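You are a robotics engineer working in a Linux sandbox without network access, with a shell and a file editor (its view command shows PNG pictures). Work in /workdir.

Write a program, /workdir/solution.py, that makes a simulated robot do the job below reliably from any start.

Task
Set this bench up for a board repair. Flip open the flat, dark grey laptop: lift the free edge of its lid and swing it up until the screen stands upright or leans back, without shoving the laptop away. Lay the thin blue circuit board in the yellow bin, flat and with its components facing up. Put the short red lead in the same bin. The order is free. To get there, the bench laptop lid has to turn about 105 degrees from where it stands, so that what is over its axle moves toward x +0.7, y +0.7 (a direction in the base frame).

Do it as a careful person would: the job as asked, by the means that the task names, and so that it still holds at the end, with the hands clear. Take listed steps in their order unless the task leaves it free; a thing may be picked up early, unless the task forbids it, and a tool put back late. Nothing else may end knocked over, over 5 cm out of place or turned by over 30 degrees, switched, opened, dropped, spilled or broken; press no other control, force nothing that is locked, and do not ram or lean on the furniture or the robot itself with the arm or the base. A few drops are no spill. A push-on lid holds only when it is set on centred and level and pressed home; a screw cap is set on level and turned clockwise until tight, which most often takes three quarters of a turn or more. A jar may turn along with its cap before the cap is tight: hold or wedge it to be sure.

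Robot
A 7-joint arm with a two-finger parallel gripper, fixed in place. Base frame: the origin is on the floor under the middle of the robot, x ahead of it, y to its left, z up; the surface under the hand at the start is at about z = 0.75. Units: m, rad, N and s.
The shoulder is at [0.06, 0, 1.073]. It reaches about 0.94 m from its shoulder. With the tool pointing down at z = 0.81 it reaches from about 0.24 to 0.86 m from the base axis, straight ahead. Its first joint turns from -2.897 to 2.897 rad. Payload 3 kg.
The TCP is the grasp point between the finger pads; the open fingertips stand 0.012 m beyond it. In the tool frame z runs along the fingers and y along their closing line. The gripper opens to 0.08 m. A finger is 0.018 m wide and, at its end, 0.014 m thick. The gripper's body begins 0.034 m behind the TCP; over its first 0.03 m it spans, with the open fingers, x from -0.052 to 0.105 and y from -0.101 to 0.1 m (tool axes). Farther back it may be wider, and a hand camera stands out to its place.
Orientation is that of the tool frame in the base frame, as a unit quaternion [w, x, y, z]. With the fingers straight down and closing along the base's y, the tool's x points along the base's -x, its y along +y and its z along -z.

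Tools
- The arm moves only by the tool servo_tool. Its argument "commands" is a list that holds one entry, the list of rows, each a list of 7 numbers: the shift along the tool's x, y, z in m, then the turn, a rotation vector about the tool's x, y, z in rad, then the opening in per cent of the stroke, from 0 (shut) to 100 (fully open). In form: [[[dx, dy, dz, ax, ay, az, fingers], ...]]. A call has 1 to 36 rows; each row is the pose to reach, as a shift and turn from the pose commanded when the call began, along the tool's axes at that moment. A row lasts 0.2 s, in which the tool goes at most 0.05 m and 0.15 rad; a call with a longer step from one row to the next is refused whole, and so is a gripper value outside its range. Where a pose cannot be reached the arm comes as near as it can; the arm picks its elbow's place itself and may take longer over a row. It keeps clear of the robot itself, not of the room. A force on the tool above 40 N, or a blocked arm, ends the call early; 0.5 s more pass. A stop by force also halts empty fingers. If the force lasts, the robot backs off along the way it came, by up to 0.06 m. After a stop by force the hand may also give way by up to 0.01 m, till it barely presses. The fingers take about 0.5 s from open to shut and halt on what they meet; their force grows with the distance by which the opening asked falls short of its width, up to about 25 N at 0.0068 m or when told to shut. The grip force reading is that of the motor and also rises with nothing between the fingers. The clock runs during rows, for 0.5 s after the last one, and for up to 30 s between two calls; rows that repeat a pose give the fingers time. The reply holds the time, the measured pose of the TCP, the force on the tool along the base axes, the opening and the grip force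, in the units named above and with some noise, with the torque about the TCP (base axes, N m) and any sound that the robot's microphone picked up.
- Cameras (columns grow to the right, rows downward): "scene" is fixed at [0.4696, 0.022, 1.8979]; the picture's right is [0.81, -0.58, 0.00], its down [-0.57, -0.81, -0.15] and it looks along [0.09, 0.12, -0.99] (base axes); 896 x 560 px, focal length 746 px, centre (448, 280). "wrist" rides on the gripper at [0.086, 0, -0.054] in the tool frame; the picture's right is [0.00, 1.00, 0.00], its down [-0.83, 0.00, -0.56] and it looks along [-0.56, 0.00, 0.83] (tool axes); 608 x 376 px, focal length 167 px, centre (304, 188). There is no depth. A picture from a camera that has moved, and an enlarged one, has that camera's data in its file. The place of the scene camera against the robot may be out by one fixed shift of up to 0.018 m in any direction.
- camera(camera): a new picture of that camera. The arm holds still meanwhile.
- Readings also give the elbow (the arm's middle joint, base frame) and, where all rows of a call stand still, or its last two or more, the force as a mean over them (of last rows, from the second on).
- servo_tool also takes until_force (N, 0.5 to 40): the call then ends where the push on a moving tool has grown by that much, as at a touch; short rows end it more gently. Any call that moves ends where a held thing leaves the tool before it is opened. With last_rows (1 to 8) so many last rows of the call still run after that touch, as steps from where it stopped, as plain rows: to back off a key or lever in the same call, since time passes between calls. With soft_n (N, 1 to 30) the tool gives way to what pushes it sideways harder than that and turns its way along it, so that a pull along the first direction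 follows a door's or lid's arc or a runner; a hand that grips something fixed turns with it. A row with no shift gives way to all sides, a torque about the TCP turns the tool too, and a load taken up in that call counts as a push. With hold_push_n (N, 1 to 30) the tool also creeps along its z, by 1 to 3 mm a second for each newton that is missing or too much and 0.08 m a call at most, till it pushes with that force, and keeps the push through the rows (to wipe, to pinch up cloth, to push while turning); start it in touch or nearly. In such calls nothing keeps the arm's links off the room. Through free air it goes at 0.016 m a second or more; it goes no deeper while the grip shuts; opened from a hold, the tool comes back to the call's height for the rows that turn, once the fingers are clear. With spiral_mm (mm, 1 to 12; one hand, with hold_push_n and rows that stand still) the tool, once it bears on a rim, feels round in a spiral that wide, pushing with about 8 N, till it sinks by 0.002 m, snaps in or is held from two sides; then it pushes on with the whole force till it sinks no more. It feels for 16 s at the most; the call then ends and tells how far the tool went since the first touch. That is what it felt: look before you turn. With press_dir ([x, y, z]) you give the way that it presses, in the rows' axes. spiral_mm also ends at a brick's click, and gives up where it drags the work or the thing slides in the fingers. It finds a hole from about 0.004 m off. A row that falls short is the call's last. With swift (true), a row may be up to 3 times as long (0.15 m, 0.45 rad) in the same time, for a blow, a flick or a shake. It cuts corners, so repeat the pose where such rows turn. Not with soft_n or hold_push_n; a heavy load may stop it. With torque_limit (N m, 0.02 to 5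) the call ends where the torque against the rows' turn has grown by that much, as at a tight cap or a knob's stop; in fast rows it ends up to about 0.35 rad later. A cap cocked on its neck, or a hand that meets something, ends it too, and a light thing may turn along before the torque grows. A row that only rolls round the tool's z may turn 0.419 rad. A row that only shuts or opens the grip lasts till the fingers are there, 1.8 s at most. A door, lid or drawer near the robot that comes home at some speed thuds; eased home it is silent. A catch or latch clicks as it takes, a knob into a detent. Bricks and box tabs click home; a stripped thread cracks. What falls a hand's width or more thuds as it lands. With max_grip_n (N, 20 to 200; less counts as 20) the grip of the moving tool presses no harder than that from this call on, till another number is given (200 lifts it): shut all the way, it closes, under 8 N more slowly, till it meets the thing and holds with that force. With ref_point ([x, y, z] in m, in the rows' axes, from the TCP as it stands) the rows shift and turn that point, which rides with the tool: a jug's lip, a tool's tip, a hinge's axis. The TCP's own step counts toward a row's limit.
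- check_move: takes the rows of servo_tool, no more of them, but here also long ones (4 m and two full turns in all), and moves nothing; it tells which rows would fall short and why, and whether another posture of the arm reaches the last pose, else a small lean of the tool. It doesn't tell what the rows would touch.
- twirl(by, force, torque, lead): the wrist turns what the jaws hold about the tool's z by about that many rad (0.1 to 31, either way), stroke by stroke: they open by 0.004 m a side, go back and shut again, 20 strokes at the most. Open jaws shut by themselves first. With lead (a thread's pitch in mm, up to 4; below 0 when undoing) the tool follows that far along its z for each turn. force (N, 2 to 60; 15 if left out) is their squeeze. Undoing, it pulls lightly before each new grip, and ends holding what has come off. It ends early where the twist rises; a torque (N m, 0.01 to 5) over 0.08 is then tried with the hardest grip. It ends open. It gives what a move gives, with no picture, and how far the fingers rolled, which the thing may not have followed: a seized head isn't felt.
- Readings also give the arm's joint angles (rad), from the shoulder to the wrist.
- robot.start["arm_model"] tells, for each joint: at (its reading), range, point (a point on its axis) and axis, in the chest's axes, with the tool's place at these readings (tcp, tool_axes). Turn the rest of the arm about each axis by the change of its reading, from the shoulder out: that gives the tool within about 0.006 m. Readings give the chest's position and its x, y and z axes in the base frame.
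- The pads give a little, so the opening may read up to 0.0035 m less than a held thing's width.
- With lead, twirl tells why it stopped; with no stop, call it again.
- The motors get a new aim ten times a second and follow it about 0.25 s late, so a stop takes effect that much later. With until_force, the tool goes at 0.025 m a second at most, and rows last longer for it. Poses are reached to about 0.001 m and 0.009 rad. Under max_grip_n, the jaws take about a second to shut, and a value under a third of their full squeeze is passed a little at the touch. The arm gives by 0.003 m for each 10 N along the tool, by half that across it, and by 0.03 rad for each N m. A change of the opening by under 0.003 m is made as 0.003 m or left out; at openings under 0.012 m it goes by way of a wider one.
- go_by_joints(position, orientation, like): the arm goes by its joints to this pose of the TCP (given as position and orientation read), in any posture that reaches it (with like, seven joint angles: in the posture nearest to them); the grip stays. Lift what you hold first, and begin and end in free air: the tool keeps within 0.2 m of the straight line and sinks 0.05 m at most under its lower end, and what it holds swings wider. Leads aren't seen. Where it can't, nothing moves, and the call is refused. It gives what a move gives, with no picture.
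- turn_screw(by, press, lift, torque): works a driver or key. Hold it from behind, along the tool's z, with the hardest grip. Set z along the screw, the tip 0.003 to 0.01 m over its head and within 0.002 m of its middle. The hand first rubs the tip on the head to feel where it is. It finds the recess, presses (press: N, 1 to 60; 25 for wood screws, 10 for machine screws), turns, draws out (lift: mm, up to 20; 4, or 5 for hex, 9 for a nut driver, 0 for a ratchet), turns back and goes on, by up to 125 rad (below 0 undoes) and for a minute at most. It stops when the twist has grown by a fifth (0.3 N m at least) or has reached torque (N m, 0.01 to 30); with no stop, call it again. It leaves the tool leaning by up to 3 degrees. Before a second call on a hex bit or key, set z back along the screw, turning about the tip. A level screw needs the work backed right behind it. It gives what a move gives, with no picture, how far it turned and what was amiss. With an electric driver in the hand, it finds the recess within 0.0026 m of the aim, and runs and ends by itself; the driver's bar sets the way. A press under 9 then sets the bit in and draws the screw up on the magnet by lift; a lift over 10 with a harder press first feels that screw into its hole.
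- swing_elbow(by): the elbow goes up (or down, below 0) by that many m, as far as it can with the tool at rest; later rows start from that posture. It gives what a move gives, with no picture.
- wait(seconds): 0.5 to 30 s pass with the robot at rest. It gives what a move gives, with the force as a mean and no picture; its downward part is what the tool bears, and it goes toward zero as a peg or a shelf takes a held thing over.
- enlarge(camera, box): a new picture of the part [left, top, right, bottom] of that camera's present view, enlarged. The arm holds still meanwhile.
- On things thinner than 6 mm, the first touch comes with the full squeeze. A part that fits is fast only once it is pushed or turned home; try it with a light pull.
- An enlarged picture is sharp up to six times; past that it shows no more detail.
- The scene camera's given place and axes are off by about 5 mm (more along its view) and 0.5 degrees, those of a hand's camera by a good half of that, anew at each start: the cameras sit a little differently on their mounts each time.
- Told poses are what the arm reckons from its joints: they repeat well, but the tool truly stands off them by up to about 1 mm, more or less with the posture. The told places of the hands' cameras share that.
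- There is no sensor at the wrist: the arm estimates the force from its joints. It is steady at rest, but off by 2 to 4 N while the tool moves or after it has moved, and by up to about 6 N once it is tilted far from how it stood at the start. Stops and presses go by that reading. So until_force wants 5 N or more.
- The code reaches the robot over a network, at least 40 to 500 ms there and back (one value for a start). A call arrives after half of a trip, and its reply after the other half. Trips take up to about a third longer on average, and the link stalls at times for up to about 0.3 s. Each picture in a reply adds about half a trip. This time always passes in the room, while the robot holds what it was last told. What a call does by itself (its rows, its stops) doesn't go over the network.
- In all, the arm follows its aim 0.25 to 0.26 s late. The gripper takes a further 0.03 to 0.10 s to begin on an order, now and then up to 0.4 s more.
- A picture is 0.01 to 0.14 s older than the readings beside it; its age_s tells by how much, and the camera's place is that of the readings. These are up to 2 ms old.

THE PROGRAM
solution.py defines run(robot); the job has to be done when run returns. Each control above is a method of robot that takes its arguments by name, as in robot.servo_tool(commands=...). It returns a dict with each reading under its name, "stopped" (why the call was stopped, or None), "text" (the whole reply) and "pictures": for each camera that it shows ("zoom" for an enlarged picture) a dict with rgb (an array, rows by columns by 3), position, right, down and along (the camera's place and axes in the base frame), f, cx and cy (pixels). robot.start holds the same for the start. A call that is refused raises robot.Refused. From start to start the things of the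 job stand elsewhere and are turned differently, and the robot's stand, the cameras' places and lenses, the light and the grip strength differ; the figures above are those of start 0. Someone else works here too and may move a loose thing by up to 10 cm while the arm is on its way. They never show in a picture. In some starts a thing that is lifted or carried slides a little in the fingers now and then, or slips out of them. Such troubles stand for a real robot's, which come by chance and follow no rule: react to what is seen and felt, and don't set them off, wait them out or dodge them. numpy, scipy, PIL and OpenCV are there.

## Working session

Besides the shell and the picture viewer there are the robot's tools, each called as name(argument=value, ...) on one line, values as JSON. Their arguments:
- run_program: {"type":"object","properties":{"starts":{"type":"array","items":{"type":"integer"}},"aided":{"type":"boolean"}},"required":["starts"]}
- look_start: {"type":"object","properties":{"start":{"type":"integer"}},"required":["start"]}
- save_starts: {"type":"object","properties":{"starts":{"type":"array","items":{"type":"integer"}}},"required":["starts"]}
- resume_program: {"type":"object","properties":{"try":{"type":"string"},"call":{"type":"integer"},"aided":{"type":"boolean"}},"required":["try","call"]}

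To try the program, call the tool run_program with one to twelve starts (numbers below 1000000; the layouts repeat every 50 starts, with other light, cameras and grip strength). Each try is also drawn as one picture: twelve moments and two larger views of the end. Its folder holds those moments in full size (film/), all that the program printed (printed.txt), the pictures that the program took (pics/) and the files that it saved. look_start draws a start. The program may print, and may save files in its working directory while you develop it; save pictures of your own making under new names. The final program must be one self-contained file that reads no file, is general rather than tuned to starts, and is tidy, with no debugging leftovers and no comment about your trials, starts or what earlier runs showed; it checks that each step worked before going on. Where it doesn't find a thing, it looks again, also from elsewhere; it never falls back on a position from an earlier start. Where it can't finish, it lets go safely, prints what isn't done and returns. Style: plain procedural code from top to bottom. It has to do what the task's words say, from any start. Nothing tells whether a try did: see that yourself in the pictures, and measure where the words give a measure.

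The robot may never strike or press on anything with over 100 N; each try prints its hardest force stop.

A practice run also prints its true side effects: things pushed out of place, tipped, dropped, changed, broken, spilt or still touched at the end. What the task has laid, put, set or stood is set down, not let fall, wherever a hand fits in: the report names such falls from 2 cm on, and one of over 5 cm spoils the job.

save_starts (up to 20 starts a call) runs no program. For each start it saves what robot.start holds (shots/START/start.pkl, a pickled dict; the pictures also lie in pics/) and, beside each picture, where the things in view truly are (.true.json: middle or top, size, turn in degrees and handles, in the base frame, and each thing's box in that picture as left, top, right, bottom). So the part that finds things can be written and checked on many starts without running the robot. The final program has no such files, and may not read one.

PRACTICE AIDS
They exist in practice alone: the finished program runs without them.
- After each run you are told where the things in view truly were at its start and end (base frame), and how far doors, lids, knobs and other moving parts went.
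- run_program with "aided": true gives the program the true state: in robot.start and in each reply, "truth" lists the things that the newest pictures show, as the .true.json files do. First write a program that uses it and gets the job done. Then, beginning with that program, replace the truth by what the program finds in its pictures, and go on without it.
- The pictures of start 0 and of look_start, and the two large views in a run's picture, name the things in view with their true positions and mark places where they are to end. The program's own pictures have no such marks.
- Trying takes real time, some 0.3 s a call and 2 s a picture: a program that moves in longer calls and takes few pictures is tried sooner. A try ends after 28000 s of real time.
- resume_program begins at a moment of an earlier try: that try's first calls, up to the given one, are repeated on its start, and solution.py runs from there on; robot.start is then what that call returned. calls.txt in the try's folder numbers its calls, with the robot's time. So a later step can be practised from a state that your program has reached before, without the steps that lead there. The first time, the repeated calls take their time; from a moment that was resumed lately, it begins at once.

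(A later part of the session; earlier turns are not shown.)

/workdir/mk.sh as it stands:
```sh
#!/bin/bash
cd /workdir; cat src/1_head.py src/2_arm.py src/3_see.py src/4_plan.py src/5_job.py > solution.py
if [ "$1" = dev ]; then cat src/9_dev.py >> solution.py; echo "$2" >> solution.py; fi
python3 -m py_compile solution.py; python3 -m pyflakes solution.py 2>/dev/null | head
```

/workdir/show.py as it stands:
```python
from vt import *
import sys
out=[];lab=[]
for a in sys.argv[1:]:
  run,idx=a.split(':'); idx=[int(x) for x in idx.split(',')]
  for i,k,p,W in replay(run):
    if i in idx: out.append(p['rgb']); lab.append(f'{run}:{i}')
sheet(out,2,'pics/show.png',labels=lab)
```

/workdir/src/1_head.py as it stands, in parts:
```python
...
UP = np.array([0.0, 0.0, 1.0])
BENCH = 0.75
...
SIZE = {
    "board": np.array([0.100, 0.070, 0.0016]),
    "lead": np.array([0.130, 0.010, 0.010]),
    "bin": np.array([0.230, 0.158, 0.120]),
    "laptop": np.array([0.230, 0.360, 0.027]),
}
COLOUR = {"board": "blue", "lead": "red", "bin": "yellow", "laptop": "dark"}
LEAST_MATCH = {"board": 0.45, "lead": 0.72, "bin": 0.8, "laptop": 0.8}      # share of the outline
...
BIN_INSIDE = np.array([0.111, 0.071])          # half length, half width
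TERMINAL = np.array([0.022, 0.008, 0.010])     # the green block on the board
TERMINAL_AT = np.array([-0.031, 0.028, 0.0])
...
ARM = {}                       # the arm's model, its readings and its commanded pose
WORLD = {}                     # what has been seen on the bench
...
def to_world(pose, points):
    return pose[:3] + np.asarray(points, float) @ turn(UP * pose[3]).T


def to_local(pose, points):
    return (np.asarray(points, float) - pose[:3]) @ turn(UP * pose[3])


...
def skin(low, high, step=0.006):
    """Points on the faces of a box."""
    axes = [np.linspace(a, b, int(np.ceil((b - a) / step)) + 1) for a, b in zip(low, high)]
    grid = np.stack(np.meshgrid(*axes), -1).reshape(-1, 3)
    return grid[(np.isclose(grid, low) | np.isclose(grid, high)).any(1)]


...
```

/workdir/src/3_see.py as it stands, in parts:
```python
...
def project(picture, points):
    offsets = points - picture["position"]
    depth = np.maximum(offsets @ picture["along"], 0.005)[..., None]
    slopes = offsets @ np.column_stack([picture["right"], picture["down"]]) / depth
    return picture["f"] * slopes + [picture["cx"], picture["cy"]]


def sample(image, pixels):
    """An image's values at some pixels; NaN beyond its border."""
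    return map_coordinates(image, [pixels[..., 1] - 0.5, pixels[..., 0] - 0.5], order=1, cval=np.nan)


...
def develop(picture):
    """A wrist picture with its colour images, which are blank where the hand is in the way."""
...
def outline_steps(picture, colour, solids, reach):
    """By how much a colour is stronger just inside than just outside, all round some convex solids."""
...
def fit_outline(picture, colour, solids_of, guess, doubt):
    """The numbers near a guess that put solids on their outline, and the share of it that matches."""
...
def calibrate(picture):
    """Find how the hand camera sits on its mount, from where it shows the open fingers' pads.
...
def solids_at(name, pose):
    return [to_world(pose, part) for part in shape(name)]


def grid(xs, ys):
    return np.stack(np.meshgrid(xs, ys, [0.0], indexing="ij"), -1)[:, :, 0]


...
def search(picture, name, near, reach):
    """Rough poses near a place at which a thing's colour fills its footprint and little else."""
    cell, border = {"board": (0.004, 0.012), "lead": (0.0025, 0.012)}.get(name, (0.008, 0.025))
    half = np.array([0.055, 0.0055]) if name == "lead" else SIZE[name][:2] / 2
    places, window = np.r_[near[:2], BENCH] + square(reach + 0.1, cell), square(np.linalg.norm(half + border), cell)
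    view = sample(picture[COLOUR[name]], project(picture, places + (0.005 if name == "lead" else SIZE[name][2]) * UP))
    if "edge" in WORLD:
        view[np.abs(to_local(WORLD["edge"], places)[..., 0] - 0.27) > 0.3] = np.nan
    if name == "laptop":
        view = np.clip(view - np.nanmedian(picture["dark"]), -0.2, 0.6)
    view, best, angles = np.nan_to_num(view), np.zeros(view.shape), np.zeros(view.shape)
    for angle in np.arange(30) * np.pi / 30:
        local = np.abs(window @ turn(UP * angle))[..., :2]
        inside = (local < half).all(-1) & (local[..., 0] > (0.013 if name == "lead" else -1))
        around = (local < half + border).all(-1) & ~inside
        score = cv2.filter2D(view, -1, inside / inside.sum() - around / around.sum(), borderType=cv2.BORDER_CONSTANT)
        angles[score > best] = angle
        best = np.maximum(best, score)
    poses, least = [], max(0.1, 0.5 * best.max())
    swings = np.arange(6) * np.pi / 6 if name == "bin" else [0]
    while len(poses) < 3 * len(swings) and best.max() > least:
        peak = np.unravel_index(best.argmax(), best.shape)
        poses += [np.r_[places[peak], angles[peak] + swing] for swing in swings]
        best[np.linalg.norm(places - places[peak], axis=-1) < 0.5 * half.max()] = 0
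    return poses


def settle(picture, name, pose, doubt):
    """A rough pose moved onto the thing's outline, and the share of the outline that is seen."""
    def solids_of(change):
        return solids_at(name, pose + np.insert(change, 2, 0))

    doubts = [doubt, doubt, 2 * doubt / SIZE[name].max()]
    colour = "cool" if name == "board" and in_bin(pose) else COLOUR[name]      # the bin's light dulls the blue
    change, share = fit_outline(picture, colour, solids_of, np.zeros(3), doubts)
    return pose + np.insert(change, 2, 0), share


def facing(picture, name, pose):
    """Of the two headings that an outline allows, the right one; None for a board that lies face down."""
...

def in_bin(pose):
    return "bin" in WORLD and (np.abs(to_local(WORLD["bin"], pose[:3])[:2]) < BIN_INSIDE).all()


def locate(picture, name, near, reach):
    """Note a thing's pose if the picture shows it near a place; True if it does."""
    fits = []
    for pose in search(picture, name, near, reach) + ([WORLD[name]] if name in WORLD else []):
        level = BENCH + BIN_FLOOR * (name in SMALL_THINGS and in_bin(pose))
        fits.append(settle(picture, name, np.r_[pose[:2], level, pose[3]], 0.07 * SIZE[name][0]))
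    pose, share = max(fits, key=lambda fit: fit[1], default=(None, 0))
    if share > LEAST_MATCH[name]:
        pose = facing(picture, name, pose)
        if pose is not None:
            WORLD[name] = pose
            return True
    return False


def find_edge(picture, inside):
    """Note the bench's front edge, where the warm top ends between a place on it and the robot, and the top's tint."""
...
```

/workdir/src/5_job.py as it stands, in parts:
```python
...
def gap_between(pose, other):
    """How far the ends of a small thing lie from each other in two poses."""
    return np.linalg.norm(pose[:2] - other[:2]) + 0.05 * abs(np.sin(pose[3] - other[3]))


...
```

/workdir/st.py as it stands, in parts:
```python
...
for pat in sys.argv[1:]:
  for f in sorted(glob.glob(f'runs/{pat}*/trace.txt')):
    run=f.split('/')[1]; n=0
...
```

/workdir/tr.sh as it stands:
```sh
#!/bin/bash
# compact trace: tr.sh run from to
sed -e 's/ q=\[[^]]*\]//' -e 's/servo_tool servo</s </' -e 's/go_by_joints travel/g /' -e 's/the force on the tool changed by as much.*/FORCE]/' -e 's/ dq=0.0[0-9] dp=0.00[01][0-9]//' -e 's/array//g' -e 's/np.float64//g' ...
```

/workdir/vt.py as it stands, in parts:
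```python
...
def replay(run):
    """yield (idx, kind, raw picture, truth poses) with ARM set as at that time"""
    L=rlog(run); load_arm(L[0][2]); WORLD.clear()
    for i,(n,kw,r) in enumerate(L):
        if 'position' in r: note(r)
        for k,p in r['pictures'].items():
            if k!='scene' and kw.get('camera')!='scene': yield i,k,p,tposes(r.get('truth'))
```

View /workdir/pics/show.png

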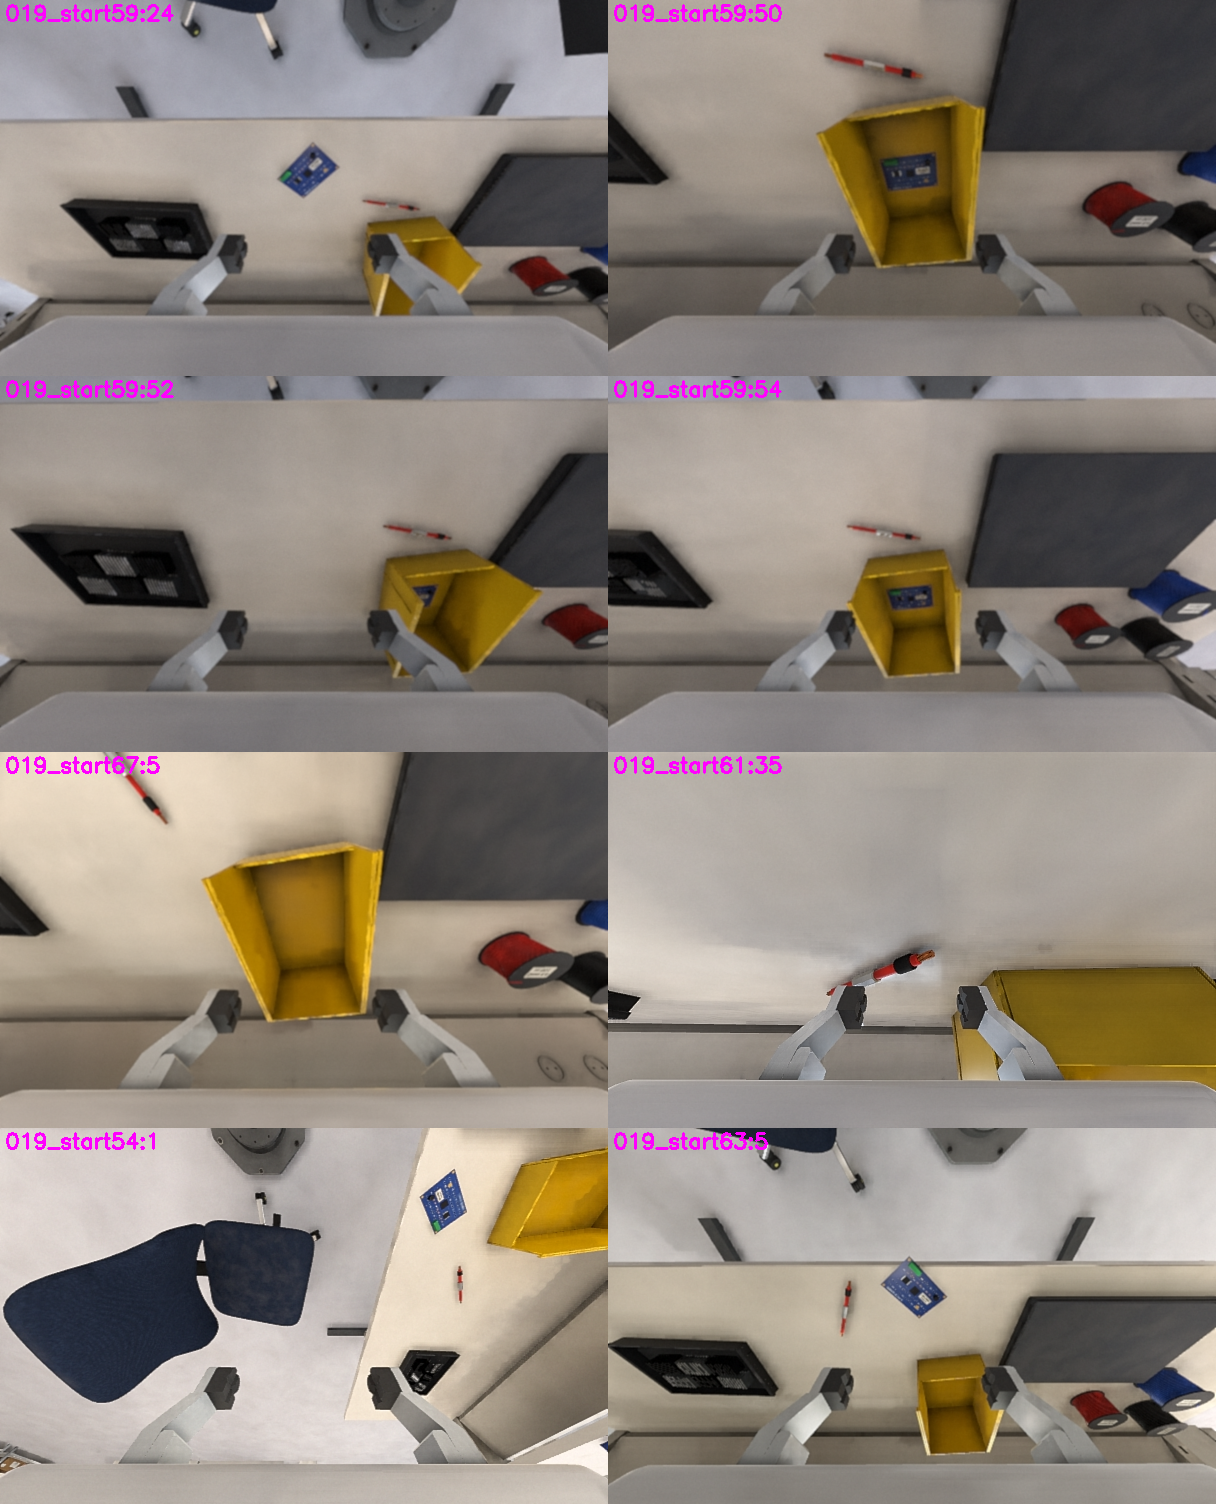

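```bash
cd /workdir && python3 - <<'E'
def sub(f,a,b):
    s=open(f).read(); assert s.count(a)==1,(f,a,s.count(a)); open(f,'w').write(s.replace(a,b))
sub('src/3_see.py','''    view = sample(picture[COLOUR[name]], project(picture, places + (0.005 if name == "lead" else SIZE[name][2]) * UP))
''','''    pixels = project(picture, places + (0.005 if name == "lead" else SIZE[name][2]) * UP)
    view = np.where(in_bin(places), *(sample(picture[colour_of(name, inside)], pixels) for inside in (True, False)))
''')
sub('src/3_see.py','''    colour = "cool" if name == "board" and in_bin(pose) else COLOUR[name]      # the bin's light dulls the blue
    change, share = fit_outline(picture, colour, solids_of, np.zeros(3), doubts)
''','''    change, share = fit_outline(picture, colour_of(name, in_bin(pose)), solids_of, np.zeros(3), doubts)
''')
sub('src/3_see.py','''def in_bin(pose):
    return "bin" in WORLD and (np.abs(to_local(WORLD["bin"], pose[:3])[:2]) < BIN_INSIDE).all()


''','')
sub('src/3_see.py','''def grid(xs, ys):''','''def in_bin(places):
    return "bin" in WORLD and (np.abs(to_local(WORLD["bin"], places[..., :3])[..., :2]) < BIN_INSIDE).all(-1)


def colour_of(name, inside_bin):
    return "cool" if name == "board" and inside_bin else COLOUR[name]      # the bin's light dulls the blue


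def grid(xs, ys):''')
E
cat > t23.py <<'E'
from vt import *
import glob,sys,re,vt,collections
_fo=fit_outline; F=[]
def fo(*a):
    F.append(_fo(*a)); return F[-1]
vt.fit_outline=fo
D=collections.defaultdict(list)
files=[f for pat in sys.argv[2:] for f in sorted(glob.glob(f'runs/{pat}*/trace.txt'))]
for f in files[int(sys.argv[1])::2]:
    run=f.split('/')[1]
    idx=[int(l.split()[0]) for l in open(f) if re.match(r'\d+ camera look<(look_at<(find|survey)|hover)',l)][:40]
    for i,k,p,W in replay(run):
        if i>0 and len(ARM['views'])<4 and ARM['opening']>0.079: calibrate(p)
        if 'bin' in W: WORLD['bin']=W['bin']
        if 0<i<6 and 'bin' in W and ARM['place'][2]>BENCH+0.28: find_edge(develop(p),W['bin'])
        if i in idx and 'board' in W and W['board'][2]<0.76:
            q=develop(p); WORLD.pop('board',None); del F[:]
            st=outline_steps(q,'dark',solids_at('board',W['board']),3)
            ok=locate(q,'board',W['board'],0.3); sh=max([f[1] for f in F],default=0)
            block = TERMINAL_AT + skin(TERMINAL * [-0.5, -0.5, 0], TERMINAL * [0.5, 0.5, 1], 0.003)
            pose=settle(q,'board',W['board'],0.005)[0]
            g=[np.nan_to_num(sample(q["green"], project(q, to_world(pose+[0,0,0,a], block)))).mean() for a in (0,np.pi)]
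            key=('in' if in_bin(W['board']) else 'out','hi' if ARM['place'][2]>BENCH+0.28 else 'mid' if ARM['place'][2]>BENCH+0.15 else 'lo')
            side=abs(to_local(WORLD['bin'],ARM['place'])[1])
            if key[0]=='in' and (key[1]=='lo' or side>0.08): continue
            D[key].append((ok,sh,*g))
            if not ok or gap_between(WORLD['board'],W['board'])>0.008 or np.cos(WORLD['board'][3]-W['board'][3])<0: print(run,i,key,ok,round(sh,2),np.round(g,2))
for k,v in D.items(): v=np.array(v,float); print(k,len(v),'mean',v.mean(0),'min',v.min(0),'p5',np.percentile(v,5,axis=0),'max',v.max(0))
E
(python3 t23.py 0 014 015 017 019 > /tmp/a.txt & python3 t23.py 1 014 015 017 019 > /tmp/b.txt; wait); cat /tmp/a.txt /tmp/b.txt
```

```text
015_start13 5 ('out', 'mid') False 0 [0. 0.]
019_start64 10 ('out', 'lo') False 0.52 [0.65 0.  ]
('out', 'hi') 16 mean [1.     0.782  0.6145 0.    ] min [1.     0.7603 0.4766 0.    ] p5 [1.     0.7603 0.5101 0.    ] max [1.     0.843  0.6877 0.    ]
('out', 'mid') 28 mean [0.9643 0.7624 0.6063 0.    ] min [0. 0. 0. 0.] p5 [1.     0.7603 0.5375 0.    ] max [1.     0.8347 0.7439 0.    ]
('out', 'lo') 61 mean [0.9836 0.8296 0.666  0.    ] min [0.     0.5222 0.6077 0.    ] p5 [1.     0.7087 0.6217 0.    ] max [1.     0.9592 0.8504 0.    ]
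('in', 'mid') 68 mean [1.     0.9916 0.7794 0.    ] min [1.     0.9835 0.6481 0.    ] p5 [1.     0.9917 0.7052 0.    ] max [1.     0.9917 0.8915 0.    ]
015_start14 5 ('out', 'mid') False 0.58 [0. 0.]
015_start17 5 ('out', 'mid') False 0 [0. 0.]
019_start54 52 ('in', 'mid') True 0.97 [0.37 0.  ]
019_start67 5 ('out', 'mid') False 0 [0. 0.]
('out', 'hi') 15 mean [1.     0.7791 0.6514 0.    ] min [1.     0.7355 0.5533 0.    ] p5 [1.     0.7413 0.5765 0.    ] max [1.     0.8099 0.7013 0.    ]
('out', 'mid') 27 mean [0.8889 0.7227 0.5719 0.    ] min [0. 0. 0. 0.] p5 [0.     0.1733 0.     0.    ] max [1.     0.8347 0.7734 0.    ]
('out', 'lo') 53 mean [1.     0.8235 0.6538 0.    ] min [1.     0.7451 0.6235 0.    ] p5 [1.     0.7553 0.6254 0.    ] max [1.     0.9339 0.7465 0.    ]
('in', 'mid') 66 mean [1.     0.9887 0.7727 0.    ] min [1.     0.843  0.3696 0.    ] p5 [1.     0.9904 0.6037 0.    ] max [1.     0.9917 0.8754 0.    ]
```

```bash
cd /workdir && python3 - <<'E'
def sub(f,a,b):
    s=open(f).read(); assert s.count(a)==1,(f,a,s.count(a)); open(f,'w').write(s.replace(a,b))
sub('src/3_see.py','''    pose, share = max(fits, key=lambda fit: fit[1], default=(None, 0))
    if share > LEAST_MATCH[name]:
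        pose = facing(picture, name, pose)
        if pose is not None:
            WORLD[name] = pose
            return True
    return False
''','''    for pose, share in sorted(fits, key=lambda fit: -fit[1]):
        pose = facing(picture, name, pose)
        if share > LEAST_MATCH[name] and pose is not None:
            WORLD[name] = pose
            return True
    return False
''')
E
./mk.sh dev
```

```text
(no output)
```

run_program(starts=[100,101,103,104,105,106,107,108,109,110,111,112], aided=true)

```text
start 100: the program ran to its end; ended at 175 s after 100 calls; force stops 0; side effects: none; picture: runs/020_start100/film.png
truly, at the start (base frame, m): bench laptop lid middle [0.362, 0.373, 0.774], turned to -0.0 degrees (shut 0.0, open 125.0); motor driver board middle [0.498, 0.096, 0.756], turned 64.0 degrees; yellow parts bin 901 top [0.68, 0.281, 0.754], turned -37.0 degrees; red spliced lead middle [0.938, -0.014, 0.755], turned -140.0 degrees
truly, at the end (base frame, m): bench laptop lid middle [0.465, 0.476, 0.883], turned to 105.1 degrees (shut 0.0, open 125.0); motor driver board middle [0.688, 0.278, 0.76], turned 142.0 degrees; yellow parts bin 901 top [0.68, 0.281, 0.754], turned -37.0 degrees; red spliced lead middle [0.638, 0.229, 0.759], turned 142.0 degrees; bench laptop middle [0.362, 0.373, 0.759], turned -45.0 degrees; yellow parts bin middle [0.68, 0.281, 0.81], turned -37.0 degrees
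truly, parts that move: bench laptop lid turns from 0 (shut) to 125 (open) degrees: -0 at the start, -0 to 105.1 on the way, 105.1 at the end
The bench is set up.

start 101: the program ran to its end; ended at 168 s after 99 calls; force stops 0; side effects: none; picture: runs/020_start101/film.png
truly, at the start (base frame, m): bench laptop lid middle [0.38, 0.356, 0.774], turned to -0.0 degrees (shut 0.0, open 125.0); motor driver board middle [0.758, -0.041, 0.756], turned 38.0 degrees; yellow parts bin 901 top [0.698, 0.264, 0.754], turned -37.0 degrees; red spliced lead middle [0.87, -0.234, 0.755], turned 103.0 degrees
truly, at the end (base frame, m): bench laptop lid middle [0.484, 0.46, 0.882], turned to 105.6 degrees (shut 0.0, open 125.0); motor driver board middle [0.704, 0.261, 0.76], turned 142.0 degrees; yellow parts bin 901 top [0.698, 0.264, 0.754], turned -37.0 degrees; red spliced lead middle [0.657, 0.208, 0.759], turned 143.0 degrees; bench laptop middle [0.379, 0.356, 0.759], turned -45.0 degrees; yellow parts bin middle [0.698, 0.264, 0.81], turned -37.0 degrees
truly, parts that move: bench laptop lid turns from 0 (shut) to 125 (open) degrees: -0 at the start, -0 to 105.6 on the way, 105.6 at the end
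The bench is set up.

start 103: the program ran to its end; ended at 206 s after 130 calls; force stops 0; side effects: none; picture: runs/020_start103/film.png
truly, at the start (base frame, m): bench laptop lid middle [0.402, 0.458, 0.774], turned to -0.0 degrees (shut 0.0, open 125.0); motor driver board middle [0.604, 0.066, 0.756], turned 122.0 degrees; yellow parts bin 901 top [0.72, 0.366, 0.754], turned -37.0 degrees; red spliced lead middle [0.918, 0.259, 0.755], turned 22.0 degrees
truly, at the end (base frame, m): bench laptop lid middle [0.506, 0.562, 0.882], turned to 106.2 degrees (shut 0.0, open 125.0); motor driver board middle [0.723, 0.367, 0.76], turned 142.0 degrees; yellow parts bin 901 top [0.72, 0.366, 0.754], turned -37.0 degrees; red spliced lead middle [0.682, 0.312, 0.759], turned 143.0 degrees; bench laptop middle [0.4, 0.458, 0.759], turned -46.0 degrees; yellow parts bin middle [0.72, 0.366, 0.81], turned -37.0 degrees
truly, parts that move: bench laptop lid turns from 0 (shut) to 125 (open) degrees: -0 at the start, -0 to 106.2 on the way, 106.2 at the end
Setback: the lead is not where it was seen
Setback: the lead is not where it was seen
Setback: the lead is not where it was seen
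The bench is set up.

start 104: the program ran to its end; ended at 165 s after 99 calls; force stops 0; side effects: none; picture: runs/020_start104/film.png
truly, at the start (base frame, m): bench laptop lid middle [0.054, 0.62, 0.774], turned to -0.0 degrees (shut 0.0, open 125.0); motor driver board middle [0.353, 0.532, 0.756], turned -138.0 degrees; yellow parts bin 901 top [0.344, 0.78, 0.754], turned 8.0 degrees; red spliced lead middle [0.547, 0.668, 0.755], turned 29.0 degrees
truly, at the end (base frame, m): bench laptop lid middle [0.054, 0.767, 0.882], turned to 105.5 degrees (shut 0.0, open 125.0); motor driver board middle [0.351, 0.782, 0.76], turned -172.0 degrees; yellow parts bin 901 top [0.344, 0.78, 0.754], turned 8.0 degrees; red spliced lead middle [0.352, 0.712, 0.759], turned 8.0 degrees; bench laptop middle [0.054, 0.619, 0.759], turned 0.0 degrees; yellow parts bin middle [0.344, 0.78, 0.81], turned 8.0 degrees
truly, parts that move: bench laptop lid turns from 0 (shut) to 125 (open) degrees: -0 at the start, -0 to 105.5 on the way, 105.5 at the end
The bench is set up.

start 105: the program ran to its end; ended at 252 s after 145 calls; force stops 0; side effects: none; picture: runs/020_start105/film.png
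truly, at the start (base frame, m): bench laptop lid middle [0.364, 0.443, 0.774], turned to -0.0 degrees (shut 0.0, open 125.0); motor driver board middle [0.549, 0.111, 0.756], turned -93.0 degrees; yellow parts bin 901 top [0.682, 0.351, 0.754], turned -37.0 degrees; red spliced lead middle [0.781, 0.094, 0.755], turned 166.0 degrees; bench laptop middle [0.364, 0.443, 0.759], turned -45.0 degrees
truly, at the end (base frame, m): bench laptop lid middle [0.466, 0.546, 0.882], turned to 105.4 degrees (shut 0.0, open 125.0); motor driver board middle [0.689, 0.347, 0.76], turned 143.0 degrees; yellow parts bin 901 top [0.682, 0.351, 0.754], turned -37.0 degrees; red spliced lead middle [0.64, 0.297, 0.759], turned 143.0 degrees; bench laptop middle [0.361, 0.443, 0.759], turned -46.0 degrees; yellow parts bin middle [0.682, 0.351, 0.81], turned -37.0 degrees
truly, parts that move: bench laptop lid turns from 0 (shut) to 125 (open) degrees: -0 at the start, -0 to 105.4 on the way, 105.4 at the end
Setback: the board is not where it was seen
The bench is set up.

start 106: the program ran to its end; ended at 210 s after 124 calls; force stops 0; side effects: none; picture: runs/020_start106/film.png
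truly, at the start (base frame, m): bench laptop lid middle [0.439, 0.367, 0.774], turned to -0.0 degrees (shut 0.0, open 125.0); motor driver board middle [0.573, 0.165, 0.756], turned -125.0 degrees; yellow parts bin 901 top [0.757, 0.275, 0.754], turned -37.0 degrees; red spliced lead middle [0.897, 0.102, 0.755], turned 122.0 degrees; bench laptop middle [0.439, 0.367, 0.759], turned -45.0 degrees
truly, at the end (base frame, m): bench laptop lid middle [0.542, 0.47, 0.883], turned to 105.1 degrees (shut 0.0, open 125.0); motor driver board middle [0.766, 0.271, 0.76], turned 143.0 degrees; yellow parts bin 901 top [0.757, 0.275, 0.754], turned -37.0 degrees; red spliced lead middle [0.716, 0.221, 0.759], turned 143.0 degrees; bench laptop middle [0.438, 0.367, 0.759], turned -45.0 degrees; yellow parts bin middle [0.757, 0.275, 0.81], turned -37.0 degrees
truly, parts that move: bench laptop lid turns from 0 (shut) to 125 (open) degrees: -0 at the start, -0 to 105.1 on the way, 105.1 at the end
The bench is set up.

start 107: the program ran to its end; ended at 226 s after 130 calls; force stops 0; side effects: none; picture: runs/020_start107/film.png
truly, at the start (base frame, m): bench laptop lid middle [0.3, 0.427, 0.774], turned to -0.0 degrees (shut 0.0, open 125.0); motor driver board middle [0.58, 0.048, 0.756], turned -108.0 degrees; yellow parts bin 901 top [0.618, 0.335, 0.754], turned -37.0 degrees; red spliced lead middle [0.725, -0.004, 0.755], turned -9.0 degrees
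truly, at the end (base frame, m): bench laptop lid middle [0.403, 0.531, 0.883], turned to 105.0 degrees (shut 0.0, open 125.0); motor driver board middle [0.627, 0.332, 0.76], turned 143.0 degrees; yellow parts bin 901 top [0.618, 0.335, 0.754], turned -37.0 degrees; red spliced lead middle [0.576, 0.282, 0.759], turned -37.0 degrees; bench laptop middle [0.299, 0.428, 0.759], turned -45.0 degrees; yellow parts bin middle [0.618, 0.335, 0.81], turned -37.0 degrees
truly, parts that move: bench laptop lid turns from 0 (shut) to 125 (open) degrees: -0 at the start, -0 to 105 on the way, 105 at the end
Setback: the board is not where it was seen
Setback: the held thing left the tool; the commanded pose is now the measured one
The bench is set up.

start 108: the program ran to its end; ended at 226 s after 119 calls; force stops 0; side effects: none; picture: runs/020_start108/film.png
truly, at the start (base frame, m): bench laptop lid middle [0.57, -0.123, 0.774], turned to -0.0 degrees (shut 0.0, open 125.0); motor driver board middle [0.578, -0.672, 0.756], turned -110.0 degrees; yellow parts bin 901 top [0.73, -0.413, 0.754], turned -82.0 degrees; red spliced lead middle [0.431, -0.656, 0.755], turned 75.0 degrees; bench laptop middle [0.57, -0.123, 0.759], turned -90.0 degrees
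truly, at the end (base frame, m): bench laptop lid middle [0.715, -0.123, 0.883], turned to 104.6 degrees (shut 0.0, open 125.0); motor driver board middle [0.733, -0.419, 0.76], turned 97.0 degrees; yellow parts bin 901 top [0.73, -0.413, 0.754], turned -82.0 degrees; red spliced lead middle [0.662, -0.423, 0.759], turned 99.0 degrees; bench laptop middle [0.569, -0.123, 0.759], turned -90.0 degrees; yellow parts bin middle [0.73, -0.413, 0.81], turned -82.0 degrees
truly, parts that move: bench laptop lid turns from 0 (shut) to 125 (open) degrees: -0 at the start, -0 to 104.6 on the way, 104.6 at the end
The bench is set up.

start 109: the program ran to its end; ended at 214 s after 133 calls; force stops 0; side effects: none; picture: runs/020_start109/film.png
truly, at the start (base frame, m): bench laptop lid middle [0.274, 0.462, 0.774], turned to -0.0 degrees (shut 0.0, open 125.0); motor driver board middle [0.423, 0.132, 0.756], turned -145.0 degrees; yellow parts bin 901 top [0.592, 0.37, 0.754], turned -37.0 degrees; red spliced lead middle [0.515, 0.221, 0.755], turned -56.0 degrees; bench laptop middle [0.274, 0.462, 0.759], turned -45.0 degrees; red wire spool middle [0.354, 0.707, 0.783], turned -45.0 degrees; blue wire spool middle [0.198, 0.721, 0.783], turned -45.0 degrees
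truly, at the end (base frame, m): bench laptop lid middle [0.378, 0.566, 0.882], turned to 105.5 degrees (shut 0.0, open 125.0); motor driver board middle [0.599, 0.367, 0.76], turned 143.0 degrees; yellow parts bin 901 top [0.592, 0.37, 0.754], turned -37.0 degrees; red spliced lead middle [0.553, 0.313, 0.759], turned -37.0 degrees; bench laptop middle [0.273, 0.462, 0.759], turned -45.0 degrees; yellow parts bin middle [0.592, 0.37, 0.81], turned -37.0 degrees
truly, parts that move: bench laptop lid turns from 0 (shut) to 125 (open) degrees: -0 at the start, -0 to 105.5 on the way, 105.5 at the end
Setback: stopped in row 5: the held thing left the tool; the commanded pose is now the measured one
The bench is set up.

start 110: the program ran to its end; ended at 139 s after 85 calls; force stops 0; side effects: none; picture: runs/020_start110/film.png
truly, at the start (base frame, m): bench laptop lid middle [0.354, 0.41, 0.774], turned to -0.0 degrees (shut 0.0, open 125.0); motor driver board middle [0.597, 0.093, 0.756], turned 179.0 degrees; yellow parts bin 901 top [0.672, 0.318, 0.754], turned -37.0 degrees; red spliced lead middle [0.739, -0.009, 0.755], turned 6.0 degrees
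truly, at the end (base frame, m): bench laptop lid middle [0.457, 0.513, 0.883], turned to 104.8 degrees (shut 0.0, open 125.0); motor driver board middle [0.679, 0.314, 0.76], turned 142.0 degrees; yellow parts bin 901 top [0.672, 0.318, 0.754], turned -37.0 degrees; red spliced lead middle [0.63, 0.266, 0.759], turned -37.0 degrees; bench laptop middle [0.353, 0.41, 0.759], turned -45.0 degrees; yellow parts bin middle [0.672, 0.318, 0.81], turned -37.0 degrees
truly, parts that move: bench laptop lid turns from 0 (shut) to 125 (open) degrees: -0 at the start, -0 to 104.8 on the way, 104.8 at the end
The bench is set up.

start 111: the program ran to its end; ended at 168 s after 101 calls; force stops 0; side effects: none; picture: runs/020_start111/film.png
truly, at the start (base frame, m): bench laptop lid middle [0.543, 0.263, 0.774], turned to -0.0 degrees (shut 0.0, open 125.0); motor driver board middle [0.64, -0.009, 0.756], turned 128.0 degrees; yellow parts bin 901 top [0.861, 0.171, 0.754], turned -37.0 degrees; red spliced lead middle [0.933, -0.025, 0.755], turned 2.0 degrees; bench laptop middle [0.543, 0.263, 0.759], turned -45.0 degrees
truly, at the end (base frame, m): bench laptop lid middle [0.646, 0.366, 0.883], turned to 104.8 degrees (shut 0.0, open 125.0); motor driver board middle [0.869, 0.167, 0.76], turned 142.0 degrees; yellow parts bin 901 top [0.861, 0.171, 0.754], turned -37.0 degrees; red spliced lead middle [0.808, 0.097, 0.759], turned 139.0 degrees; bench laptop middle [0.542, 0.263, 0.759], turned -45.0 degrees; yellow parts bin middle [0.861, 0.171, 0.81], turned -37.0 degrees
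truly, parts that move: bench laptop lid turns from 0 (shut) to 125 (open) degrees: -0 at the start, -0 to 104.8 on the way, 104.8 at the end
The bench is set up.

start 112: the program ran to its end; ended at 167 s after 99 calls; force stops 0; side effects: none; picture: runs/020_start112/film.png
truly, at the start (base frame, m): bench laptop lid middle [0.339, 0.397, 0.774], turned to -0.0 degrees (shut 0.0, open 125.0); motor driver board middle [0.754, 0.116, 0.756], turned -37.0 degrees; yellow parts bin 901 top [0.657, 0.305, 0.754], turned -37.0 degrees; red spliced lead middle [0.704, 0.048, 0.755], turned 154.0 degrees
truly, at the end (base frame, m): bench laptop lid middle [0.441, 0.501, 0.882], turned to 105.4 degrees (shut 0.0, open 125.0); motor driver board middle [0.663, 0.302, 0.76], turned 143.0 degrees; yellow parts bin 901 top [0.657, 0.305, 0.754], turned -37.0 degrees; red spliced lead middle [0.613, 0.252, 0.759], turned 143.0 degrees; bench laptop middle [0.336, 0.398, 0.759], turned -46.0 degrees; yellow parts bin middle [0.657, 0.305, 0.81], turned -37.0 degrees
truly, parts that move: bench laptop lid turns from 0 (shut) to 125 (open) degrees: -0 at the start, -0 to 105.4 on the way, 105.4 at the end
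The bench is set up.
```

```bash
cd /workdir; python3 st.py 020 | cut -c1-220; grep "#" runs/020_start103/trace.txt | grep -E "lead|SETB" | cut -c1-170 | head -30; ./tr.sh 020_start107 36 46 | cut -c1-200; grep -E "set_down|check_hold" runs/020_start111/trace.txt | cut -c1-200
```

```text
020_start103 38 # SETBACK the lead is not where it was seen
020_start103 47 # SETBACK the lead is not where it was seen
020_start103 56 # SETBACK the lead is not where it was seen
020_start105 10 # SETBACK the board is not where it was seen
020_start107 10 # SETBACK the board is not where it was seen
020_start107 26 # SETBACK the held thing left the tool; the commanded pose is now the measured one
020_start109 34 # SETBACK stopped in row 5: the held thing left the tool; the commanded pose is now the measured one
('lid', 'crack', 'True', '') 13 low [(0.95, '020_start109:119'), (0.97, '020_start105:131')] hi 0.99 | worst [(1.7, '020_start112:85'), (-0.24, '020_start109:119'), (3.4, '020_start103:116')]
('lid', 'open', 'True', '') 24 low [(0.92, '020_start109:127'), (0.92, '020_start109:133')] hi 0.99 | worst [(0.8, '020_start110:79'), (-0.04, '020_start112:93'), (3.3, '020_start103:124')]
('lid', 'shut', 'True', '') 12 low [(0.96, '020_start109:109'), (0.98, '020_start105:121')] hi 1.0 | worst [(2.9, '020_start107:99'), (-0.26, '020_start109:109'), (2.9, '020_start109:109')]
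('locate', 'bin', 'False', 'hi') 2 low [(0.52, '020_start103:5'), (0.68, '020_start108:70')] hi 0.68 | worst [(0, '020_start103:5'), (0, '020_start103:5'), (0, '020_start103:5')]
('locate', 'bin', 'True', 'hi') 103 low [(0.83, '020_start105:14'), (0.88, '020_start107:126')] hi 0.99 | worst [(10.2, '020_start107:1'), (7.1, '020_start103:1'), (3.5, '020_start111:5')]
('locate', 'board', 'True', 'hi') 60 low [(0.75, '020_start100:3'), (0.77, '020_start104:5')] hi 0.99 | worst [(2.8, '020_start110:3'), (2.3, '020_start107:49'), (3.4, '020_start112:3')]
('locate', 'board', 'True', 'lo') 25 low [(0.71, '020_start112:27'), (0.79, '020_start110:10')] hi 0.9 | worst [(2.3, '020_start107:17'), (1.8, '020_start107:52'), (1.0, '020_start109:41')]
('locate', 'laptop', 'True', 'hi') 12 low [(0.94, '020_start109:3'), (0.97, '020_start112:3')] hi 0.99 | worst [(1.9, '020_start105:3'), (7.4, '020_start103:3'), (0.6, '020_start100:3')]
('locate', 'lead', 'False', 'hi') 2 low [(0.0, '020_start111:97'), (0.59, '020_start103:3')] hi 0.59 | worst [(0, '020_start103:3'), (0, '020_start103:3'), (0, '020_start103:3')]
('locate', 'lead', 'True', 'hi') 58 low [(0.84, '020_start101:3'), (0.89, '020_start108:3')] hi 0.99 | worst [(4.9, '020_start107:3'), (3.3, '020_start103:30'), (0.8, '020_start100:49')]
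('locate', 'lead', 'True', 'lo') 30 low [(0.73, '020_start103:54'), (0.73, '020_start103:34')] hi 0.89 | worst [(4.2, '020_start103:36'), (1.6, '020_start100:54'), (0.9, '020_start103:34')]
('settle', 'bin', '', '') 24 low [(0.24, '020_start103:18'), (0.27, '020_start104:18')] hi 0.36 | worst [(2.3, '020_start103:94'), (3.2, '020_start100:18'), (0.6, '020_start103:18')]
('settle', 'board', '', '') 24 low [(0.0, '020_start105:10'), (0.41, '020_start107:10')] hi 0.94 | worst [(53.9, '020_start107:10'), (81.0, '020_start105:10'), (2.8, '020_start105:10')]
('settle', 'laptop', '', '') 12 low [(0.89, '020_start111:77'), (0.91, '020_start112:77')] hi 0.99 | worst [(2.4, '020_start109:111'), (2.2, '020_start106:102'), (0.4, '020_start103:108')]
('settle', 'lead', '', '') 23 low [(0.44, '020_start103:38'), (0.47, '020_start103:47')] hi 0.83 | worst [(7.3, '020_start103:38'), (1.4, '020_start103:38'), (3.6, '020_start103:47')]
   # locate lead False  share 0.59 z=0.30 (0.7s)
   # locate lead True err 3.9 -3.3 -0.6 share 0.91 z=0.22 (0.4s)
   # plan_grasp lead {'place': array([0.8856, 0.2428, 0.7649]), 'opening': np.float64(0.03432271137174545), 'fit': np.False_} [ 0.3506  0.3565 -0.866 ] (0.4s)
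   # locate lead True err 3.2 -0.4 -0.9 share 0.73 z=0.08 (0.3s)
   # plan_grasp lead {'place': array([0.8838, 0.2454, 0.7649]), 'opening': np.float64(0.03432271137174545), 'fit': np.False_} [ 0.3523  0.3548 -0.866 ] (0.4s)
   # locate lead True err 4.2 -0.7 -0.7 share 0.73 z=0.08 (0.3s)
   # settle lead err 7.3 1.4 1.5 share 0.44 gap 6.6
   # SETBACK the lead is not where it was seen
   # locate lead True err 3.3 -2.2 -0.7 share 0.91 z=0.22 (0.4s)
   # plan_grasp lead {'place': array([0.8753, 0.24  , 0.7646]), 'opening': np.float64(0.03432271137174545), 'fit': False} [ 0.2745  0.278  -0.9205] (0.5s)
   # locate lead True err 2.4 -1.2 -0.6 share 0.75 z=0.09 (0.3s)
   # settle lead err 3.3 0.4 3.6 share 0.47 gap 6.4
   # SETBACK the lead is not where it was seen
   # locate lead True err 3.7 -2.3 -0.6 share 0.93 z=0.22 (0.4s)
   # plan_grasp lead {'place': array([0.8758, 0.24  , 0.7649]), 'opening': np.float64(0.03432271137174545), 'fit': False} [ 0.3506  0.3565 -0.866 ] (0.5s)
   # locate lead True err 2.8 -1.6 -0.7 share 0.73 z=0.08 (0.3s)
   # settle lead err 6.9 0.5 1.7 share 0.48 gap 6.1
   # SETBACK the lead is not where it was seen
   # locate lead True err 3.5 -2.6 -0.6 share 0.93 z=0.22 (0.4s)
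   # plan_grasp lead {'place': array([0.8756, 0.2397, 0.7649]), 'opening': np.float64(0.042826024221928626), 'fit': False} [ 0.2686  0.4217 -0.866 ] (0.7s)
   # locate lead True err 1.6 -1.5 -0.7 share 0.75 z=0.09 (0.3s)
   # plan_grasp lead {'place': array([0.8735, 0.24  , 0.7649]), 'opening': np.float64(0.042826024221928626), 'fit': False} [ 0.2693  0.4213 -0.866 ] (0.6s)
   # locate lead True err 2.7 -1.2 -0.6 share 0.75 z=0.08 (0.4s)
   # settle lead err 1.6 -1.3 -1.4 share 0.51 gap 0.8
   # locate lead True err 1.7 -2.0 0.1 share 0.93 z=0.22 (0.3s)
   # plan_grasp lead {'place': array([0.7155, 0.0503, 0.7626]), 'opening': np.float64(0.024), 'fit': np.True_} [-0.0368 -0.0592 -0.9976] (0.0s)
   # locate lead True err 1.0 -1.1 -0.0 share 0.80 z=0.08 (0.3s)
   # settle lead err 2.4 -0.9 0.2 share 0.74 gap 1.4
   # locate lead True err -2.7 0.2 -0.7 share 0.91 z=0.22 (0.4s)
   # locate lead True err -3.1 0.3 -0.4 share 0.93 z=0.22 (0.3s)
36 s <move<pick_up<stow t=58.1 p=[0.598, 0.0924, 0.7687] F=[1.1, -0.5, 0.0] op=0.0223
37 s <feel<pick_up<stow t=60.3 p=[0.5988, 0.0921, 0.7658] F=[0.3, -1.1, 1.0] op=0.0223 [stopped: stopped in row 8: FORCE]
38 s <move<pick_up<stow t=61.2 p=[0.5988, 0.0921, 0.7658] F=[0.2, -1.2, 0.8] op=0.0223
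39 s <set_grip<pick_up<stow t=62.7 p=[0.5984, 0.0921, 0.766] F=[-0.5, -0.7, -0.4] op=0.0072
40 s <move<pick_up<stow t=64.6 p=[0.5975, 0.092, 0.8335] F=[0.9, 0.1, -1.7] op=0.0072
41 camera look<pick_up<stow
   # check_hold ok False fit None load centre [0.03   0.028  0.0155] true [0.0281 0.0294 0.0115] tilt 0 (0.0s)
42 g <lay_on_bench<stow t=67.4 p=[0.6274, 0.0703, 0.8339] F=[-0.2, 0.6, 0.7] op=0.0072
43 s <move<lay_on_bench<stow t=69.1 p=[0.6274, 0.0704, 0.7692] F=[-1.0, 0.7, -0.1] op=0.0072
44 s <feel<lay_on_bench<stow t=71.4 p=[0.6272, 0.0703, 0.7659] F=[-1.1, 0.3, -0.1] op=0.0072 [stopped: stopped in row 7: FORCE]
45 s <set_grip<let_go<lay_on_bench t=72.9 p=[0.6272, 0.0703, 0.7659] F=[-0.8, 0.6, 0.4] op=0.0222
46 s <move<lay_on_bench<stow t=74.4 p=[0.627, 0.0698, 0.8344] F=[-0.3, 0.8, 0.5] op=0.0222
   # check_hold ok True fit (array([ 0.0082, -0.0022,  0.0004]), np.float64(0.743801652892562)) load centre [-0.0319 -0.028   0.0112] true [-0.0312 -0.0291  0.0075] tilt 0 (0.1s)
   # plan_set_down [-0.028  -0.0325  0.0367] [ 0.     -0.2756 -0.9613] (2.0s)
   # check_hold ok True fit (array([ 0.0477, -0.0029, -0.0008]), np.float64(0.7024793388429752)) load centre [-0.0319 -0.028   0.0112] true [-0.0308 -0.0294  0.0092] tilt 15 (0.1s)
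   # plan_set_down [-0.028  -0.0325  0.0367] [-0.     -0.2756 -0.9613] (2.0s)
   # check_hold ok False fit None load centre [-0.046  -0.      0.0216] true [-0.0639  0.0004  0.0252] tilt 42 (0.0s)
   # check_hold ok True fit (array([ 0.0101, -0.0001,  0.0001]), np.float64(0.6887966804979253)) load centre [-0.0404  0.      0.0048] true [-0.0404 -0.0003  0.0048] tilt 45 (0.1s)
   # plan_set_down [-0.069  -0.0381  0.0366] [ 0.     -0.2419 -0.9703] (1.2s)
   # check_hold ok True fit (array([-0.0071, -0.0006,  0.0008]), np.float64(0.7178423236514523)) load centre [-0.0404  0.      0.0048] true [-0.0405 -0.0008  0.0052] tilt 46 (0.1s)
   # plan_set_down [-0.069  -0.0381  0.0366] [ 0.     -0.2419 -0.9703] (1.2s)
```

```bash
cd /workdir && python3 show.py 020_start103:34,38,47,3 020_start111:97,99,70 020_start107:26; ./tr.sh 020_start107 23 31 | cut -c1-200;  ./tr.sh 020_start111 64 74 | cut -c1-200
```

```text
23 s <set_grip<pick_up<stow t=41.4 p=[0.6338, 0.1206, 0.7659] F=[0.4, 0.1, -0.7] op=0.0072
24 s <move<pick_up<stow t=43.3 p=[0.6325, 0.1209, 0.8336] F=[0.0, 0.8, -0.3] op=0.0072
25 camera look<pick_up<stow
   # check_hold ok False fit None load centre [0.03   0.028  0.0155] true [0.029  0.0297 0.0116] tilt 0 (0.0s)
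26 g <lay_on_bench<stow t=45.2 p=[0.6037, 0.0915, 0.8333] F=[1.0, -0.4, 0.3] op=0.0 [stopped: the held thing left the tool; the commanded pose is now the measured one]
   # SETBACK the held thing left the tool; the commanded pose is now the measured one
27 s <back_off<back_off t=46.1 p=[0.6036, 0.0917, 0.8402] F=[0.1, -1.5, 0.1] op=0.0
28 s <set_grip<let_go<stow t=47.8 p=[0.6035, 0.0916, 0.8401] F=[0.1, -1.4, 0.3] op=0.0796
29 g <look_at<find<stow t=49.5 p=[0.562, 0.0481, 0.9697] F=[0.4, -0.1, -1.2] op=0.0796
30 camera look<look_at<find<stow
   # calibrate [ 0.001  -0.0016  0.0011] 0.90 (0.3s)
   # locate bin True err 0.4 -1.4 0.2 share 0.96 z=0.22 (0.9s)
   # locate board True err 2.0 1.1 -0.0 share 0.78 z=0.22 (0.3s)
   # plan_grasp board {'place': ([0.5983, 0.0921, 0.7642]), 'opening': (0.022), 'fit': np.False_} [-0.011  -0.0689 -0.9976] (0.0s)
31 s <set_grip<hover_over<stow t=53.0 p=[0.5617, 0.048, 0.9702] F=[-0.1, 0.0, -0.8] op=0.0223
64 s <move<travel<lay_in_bin t=99.7 p=[0.7783, -0.0029, 0.8679] F=[0.0, -0.3, -1.6] op=0.0091
65 s <move<lay_in_bin<stow t=102.5 p=[0.8516, 0.0932, 0.8017] F=[-0.1, -1.5, -0.4] op=0.0091
66 s <lay_in_bin<stow t=103.9 p=[0.8516, 0.0932, 0.7869] F=[1.2, -0.2, -0.4] op=0.0091
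67 s <set_grip<let_go<lay_in_bin t=105.3 p=[0.8516, 0.0932, 0.787] F=[1.2, -0.3, -0.1] op=0.019
68 s <move<lay_in_bin<stow t=106.9 p=[0.851, 0.0928, 0.8569] F=[0.0, -1.5, -0.7] op=0.019
69 s <move<lay_in_bin<stow t=108.5 p=[0.7784, -0.0023, 0.8676] F=[1.0, -1.4, -0.7] op=0.019
70 s <set_grip<let_go<stow t=110.1 p=[0.7785, -0.0028, 0.8676] F=[1.2, -1.8, -0.3] op=0.0798
71 g <look_at<find<stow t=111.0 p=[0.7785, -0.0026, 0.8971] F=[0.8, -1.8, -1.1] op=0.0798
72 g <look_at<find<stow t=114.0 p=[0.82, 0.1293, 0.9694] F=[-0.5, -0.9, -1.0] op=0.0798
73 camera look<look_at<find<stow
   # locate bin True err 0.2 0.0 -0.5 share 0.99 z=0.22 (0.9s)
   # locate lead True err 0.5 0.9 0.0 share 0.90 z=0.22 (0.3s)
74 g <look_at<measure_laptop<open_laptop t=118.1 p=[0.6161, 0.0256, 1.05] F=[0.8, -0.9, 0.1] op=0.0798
```

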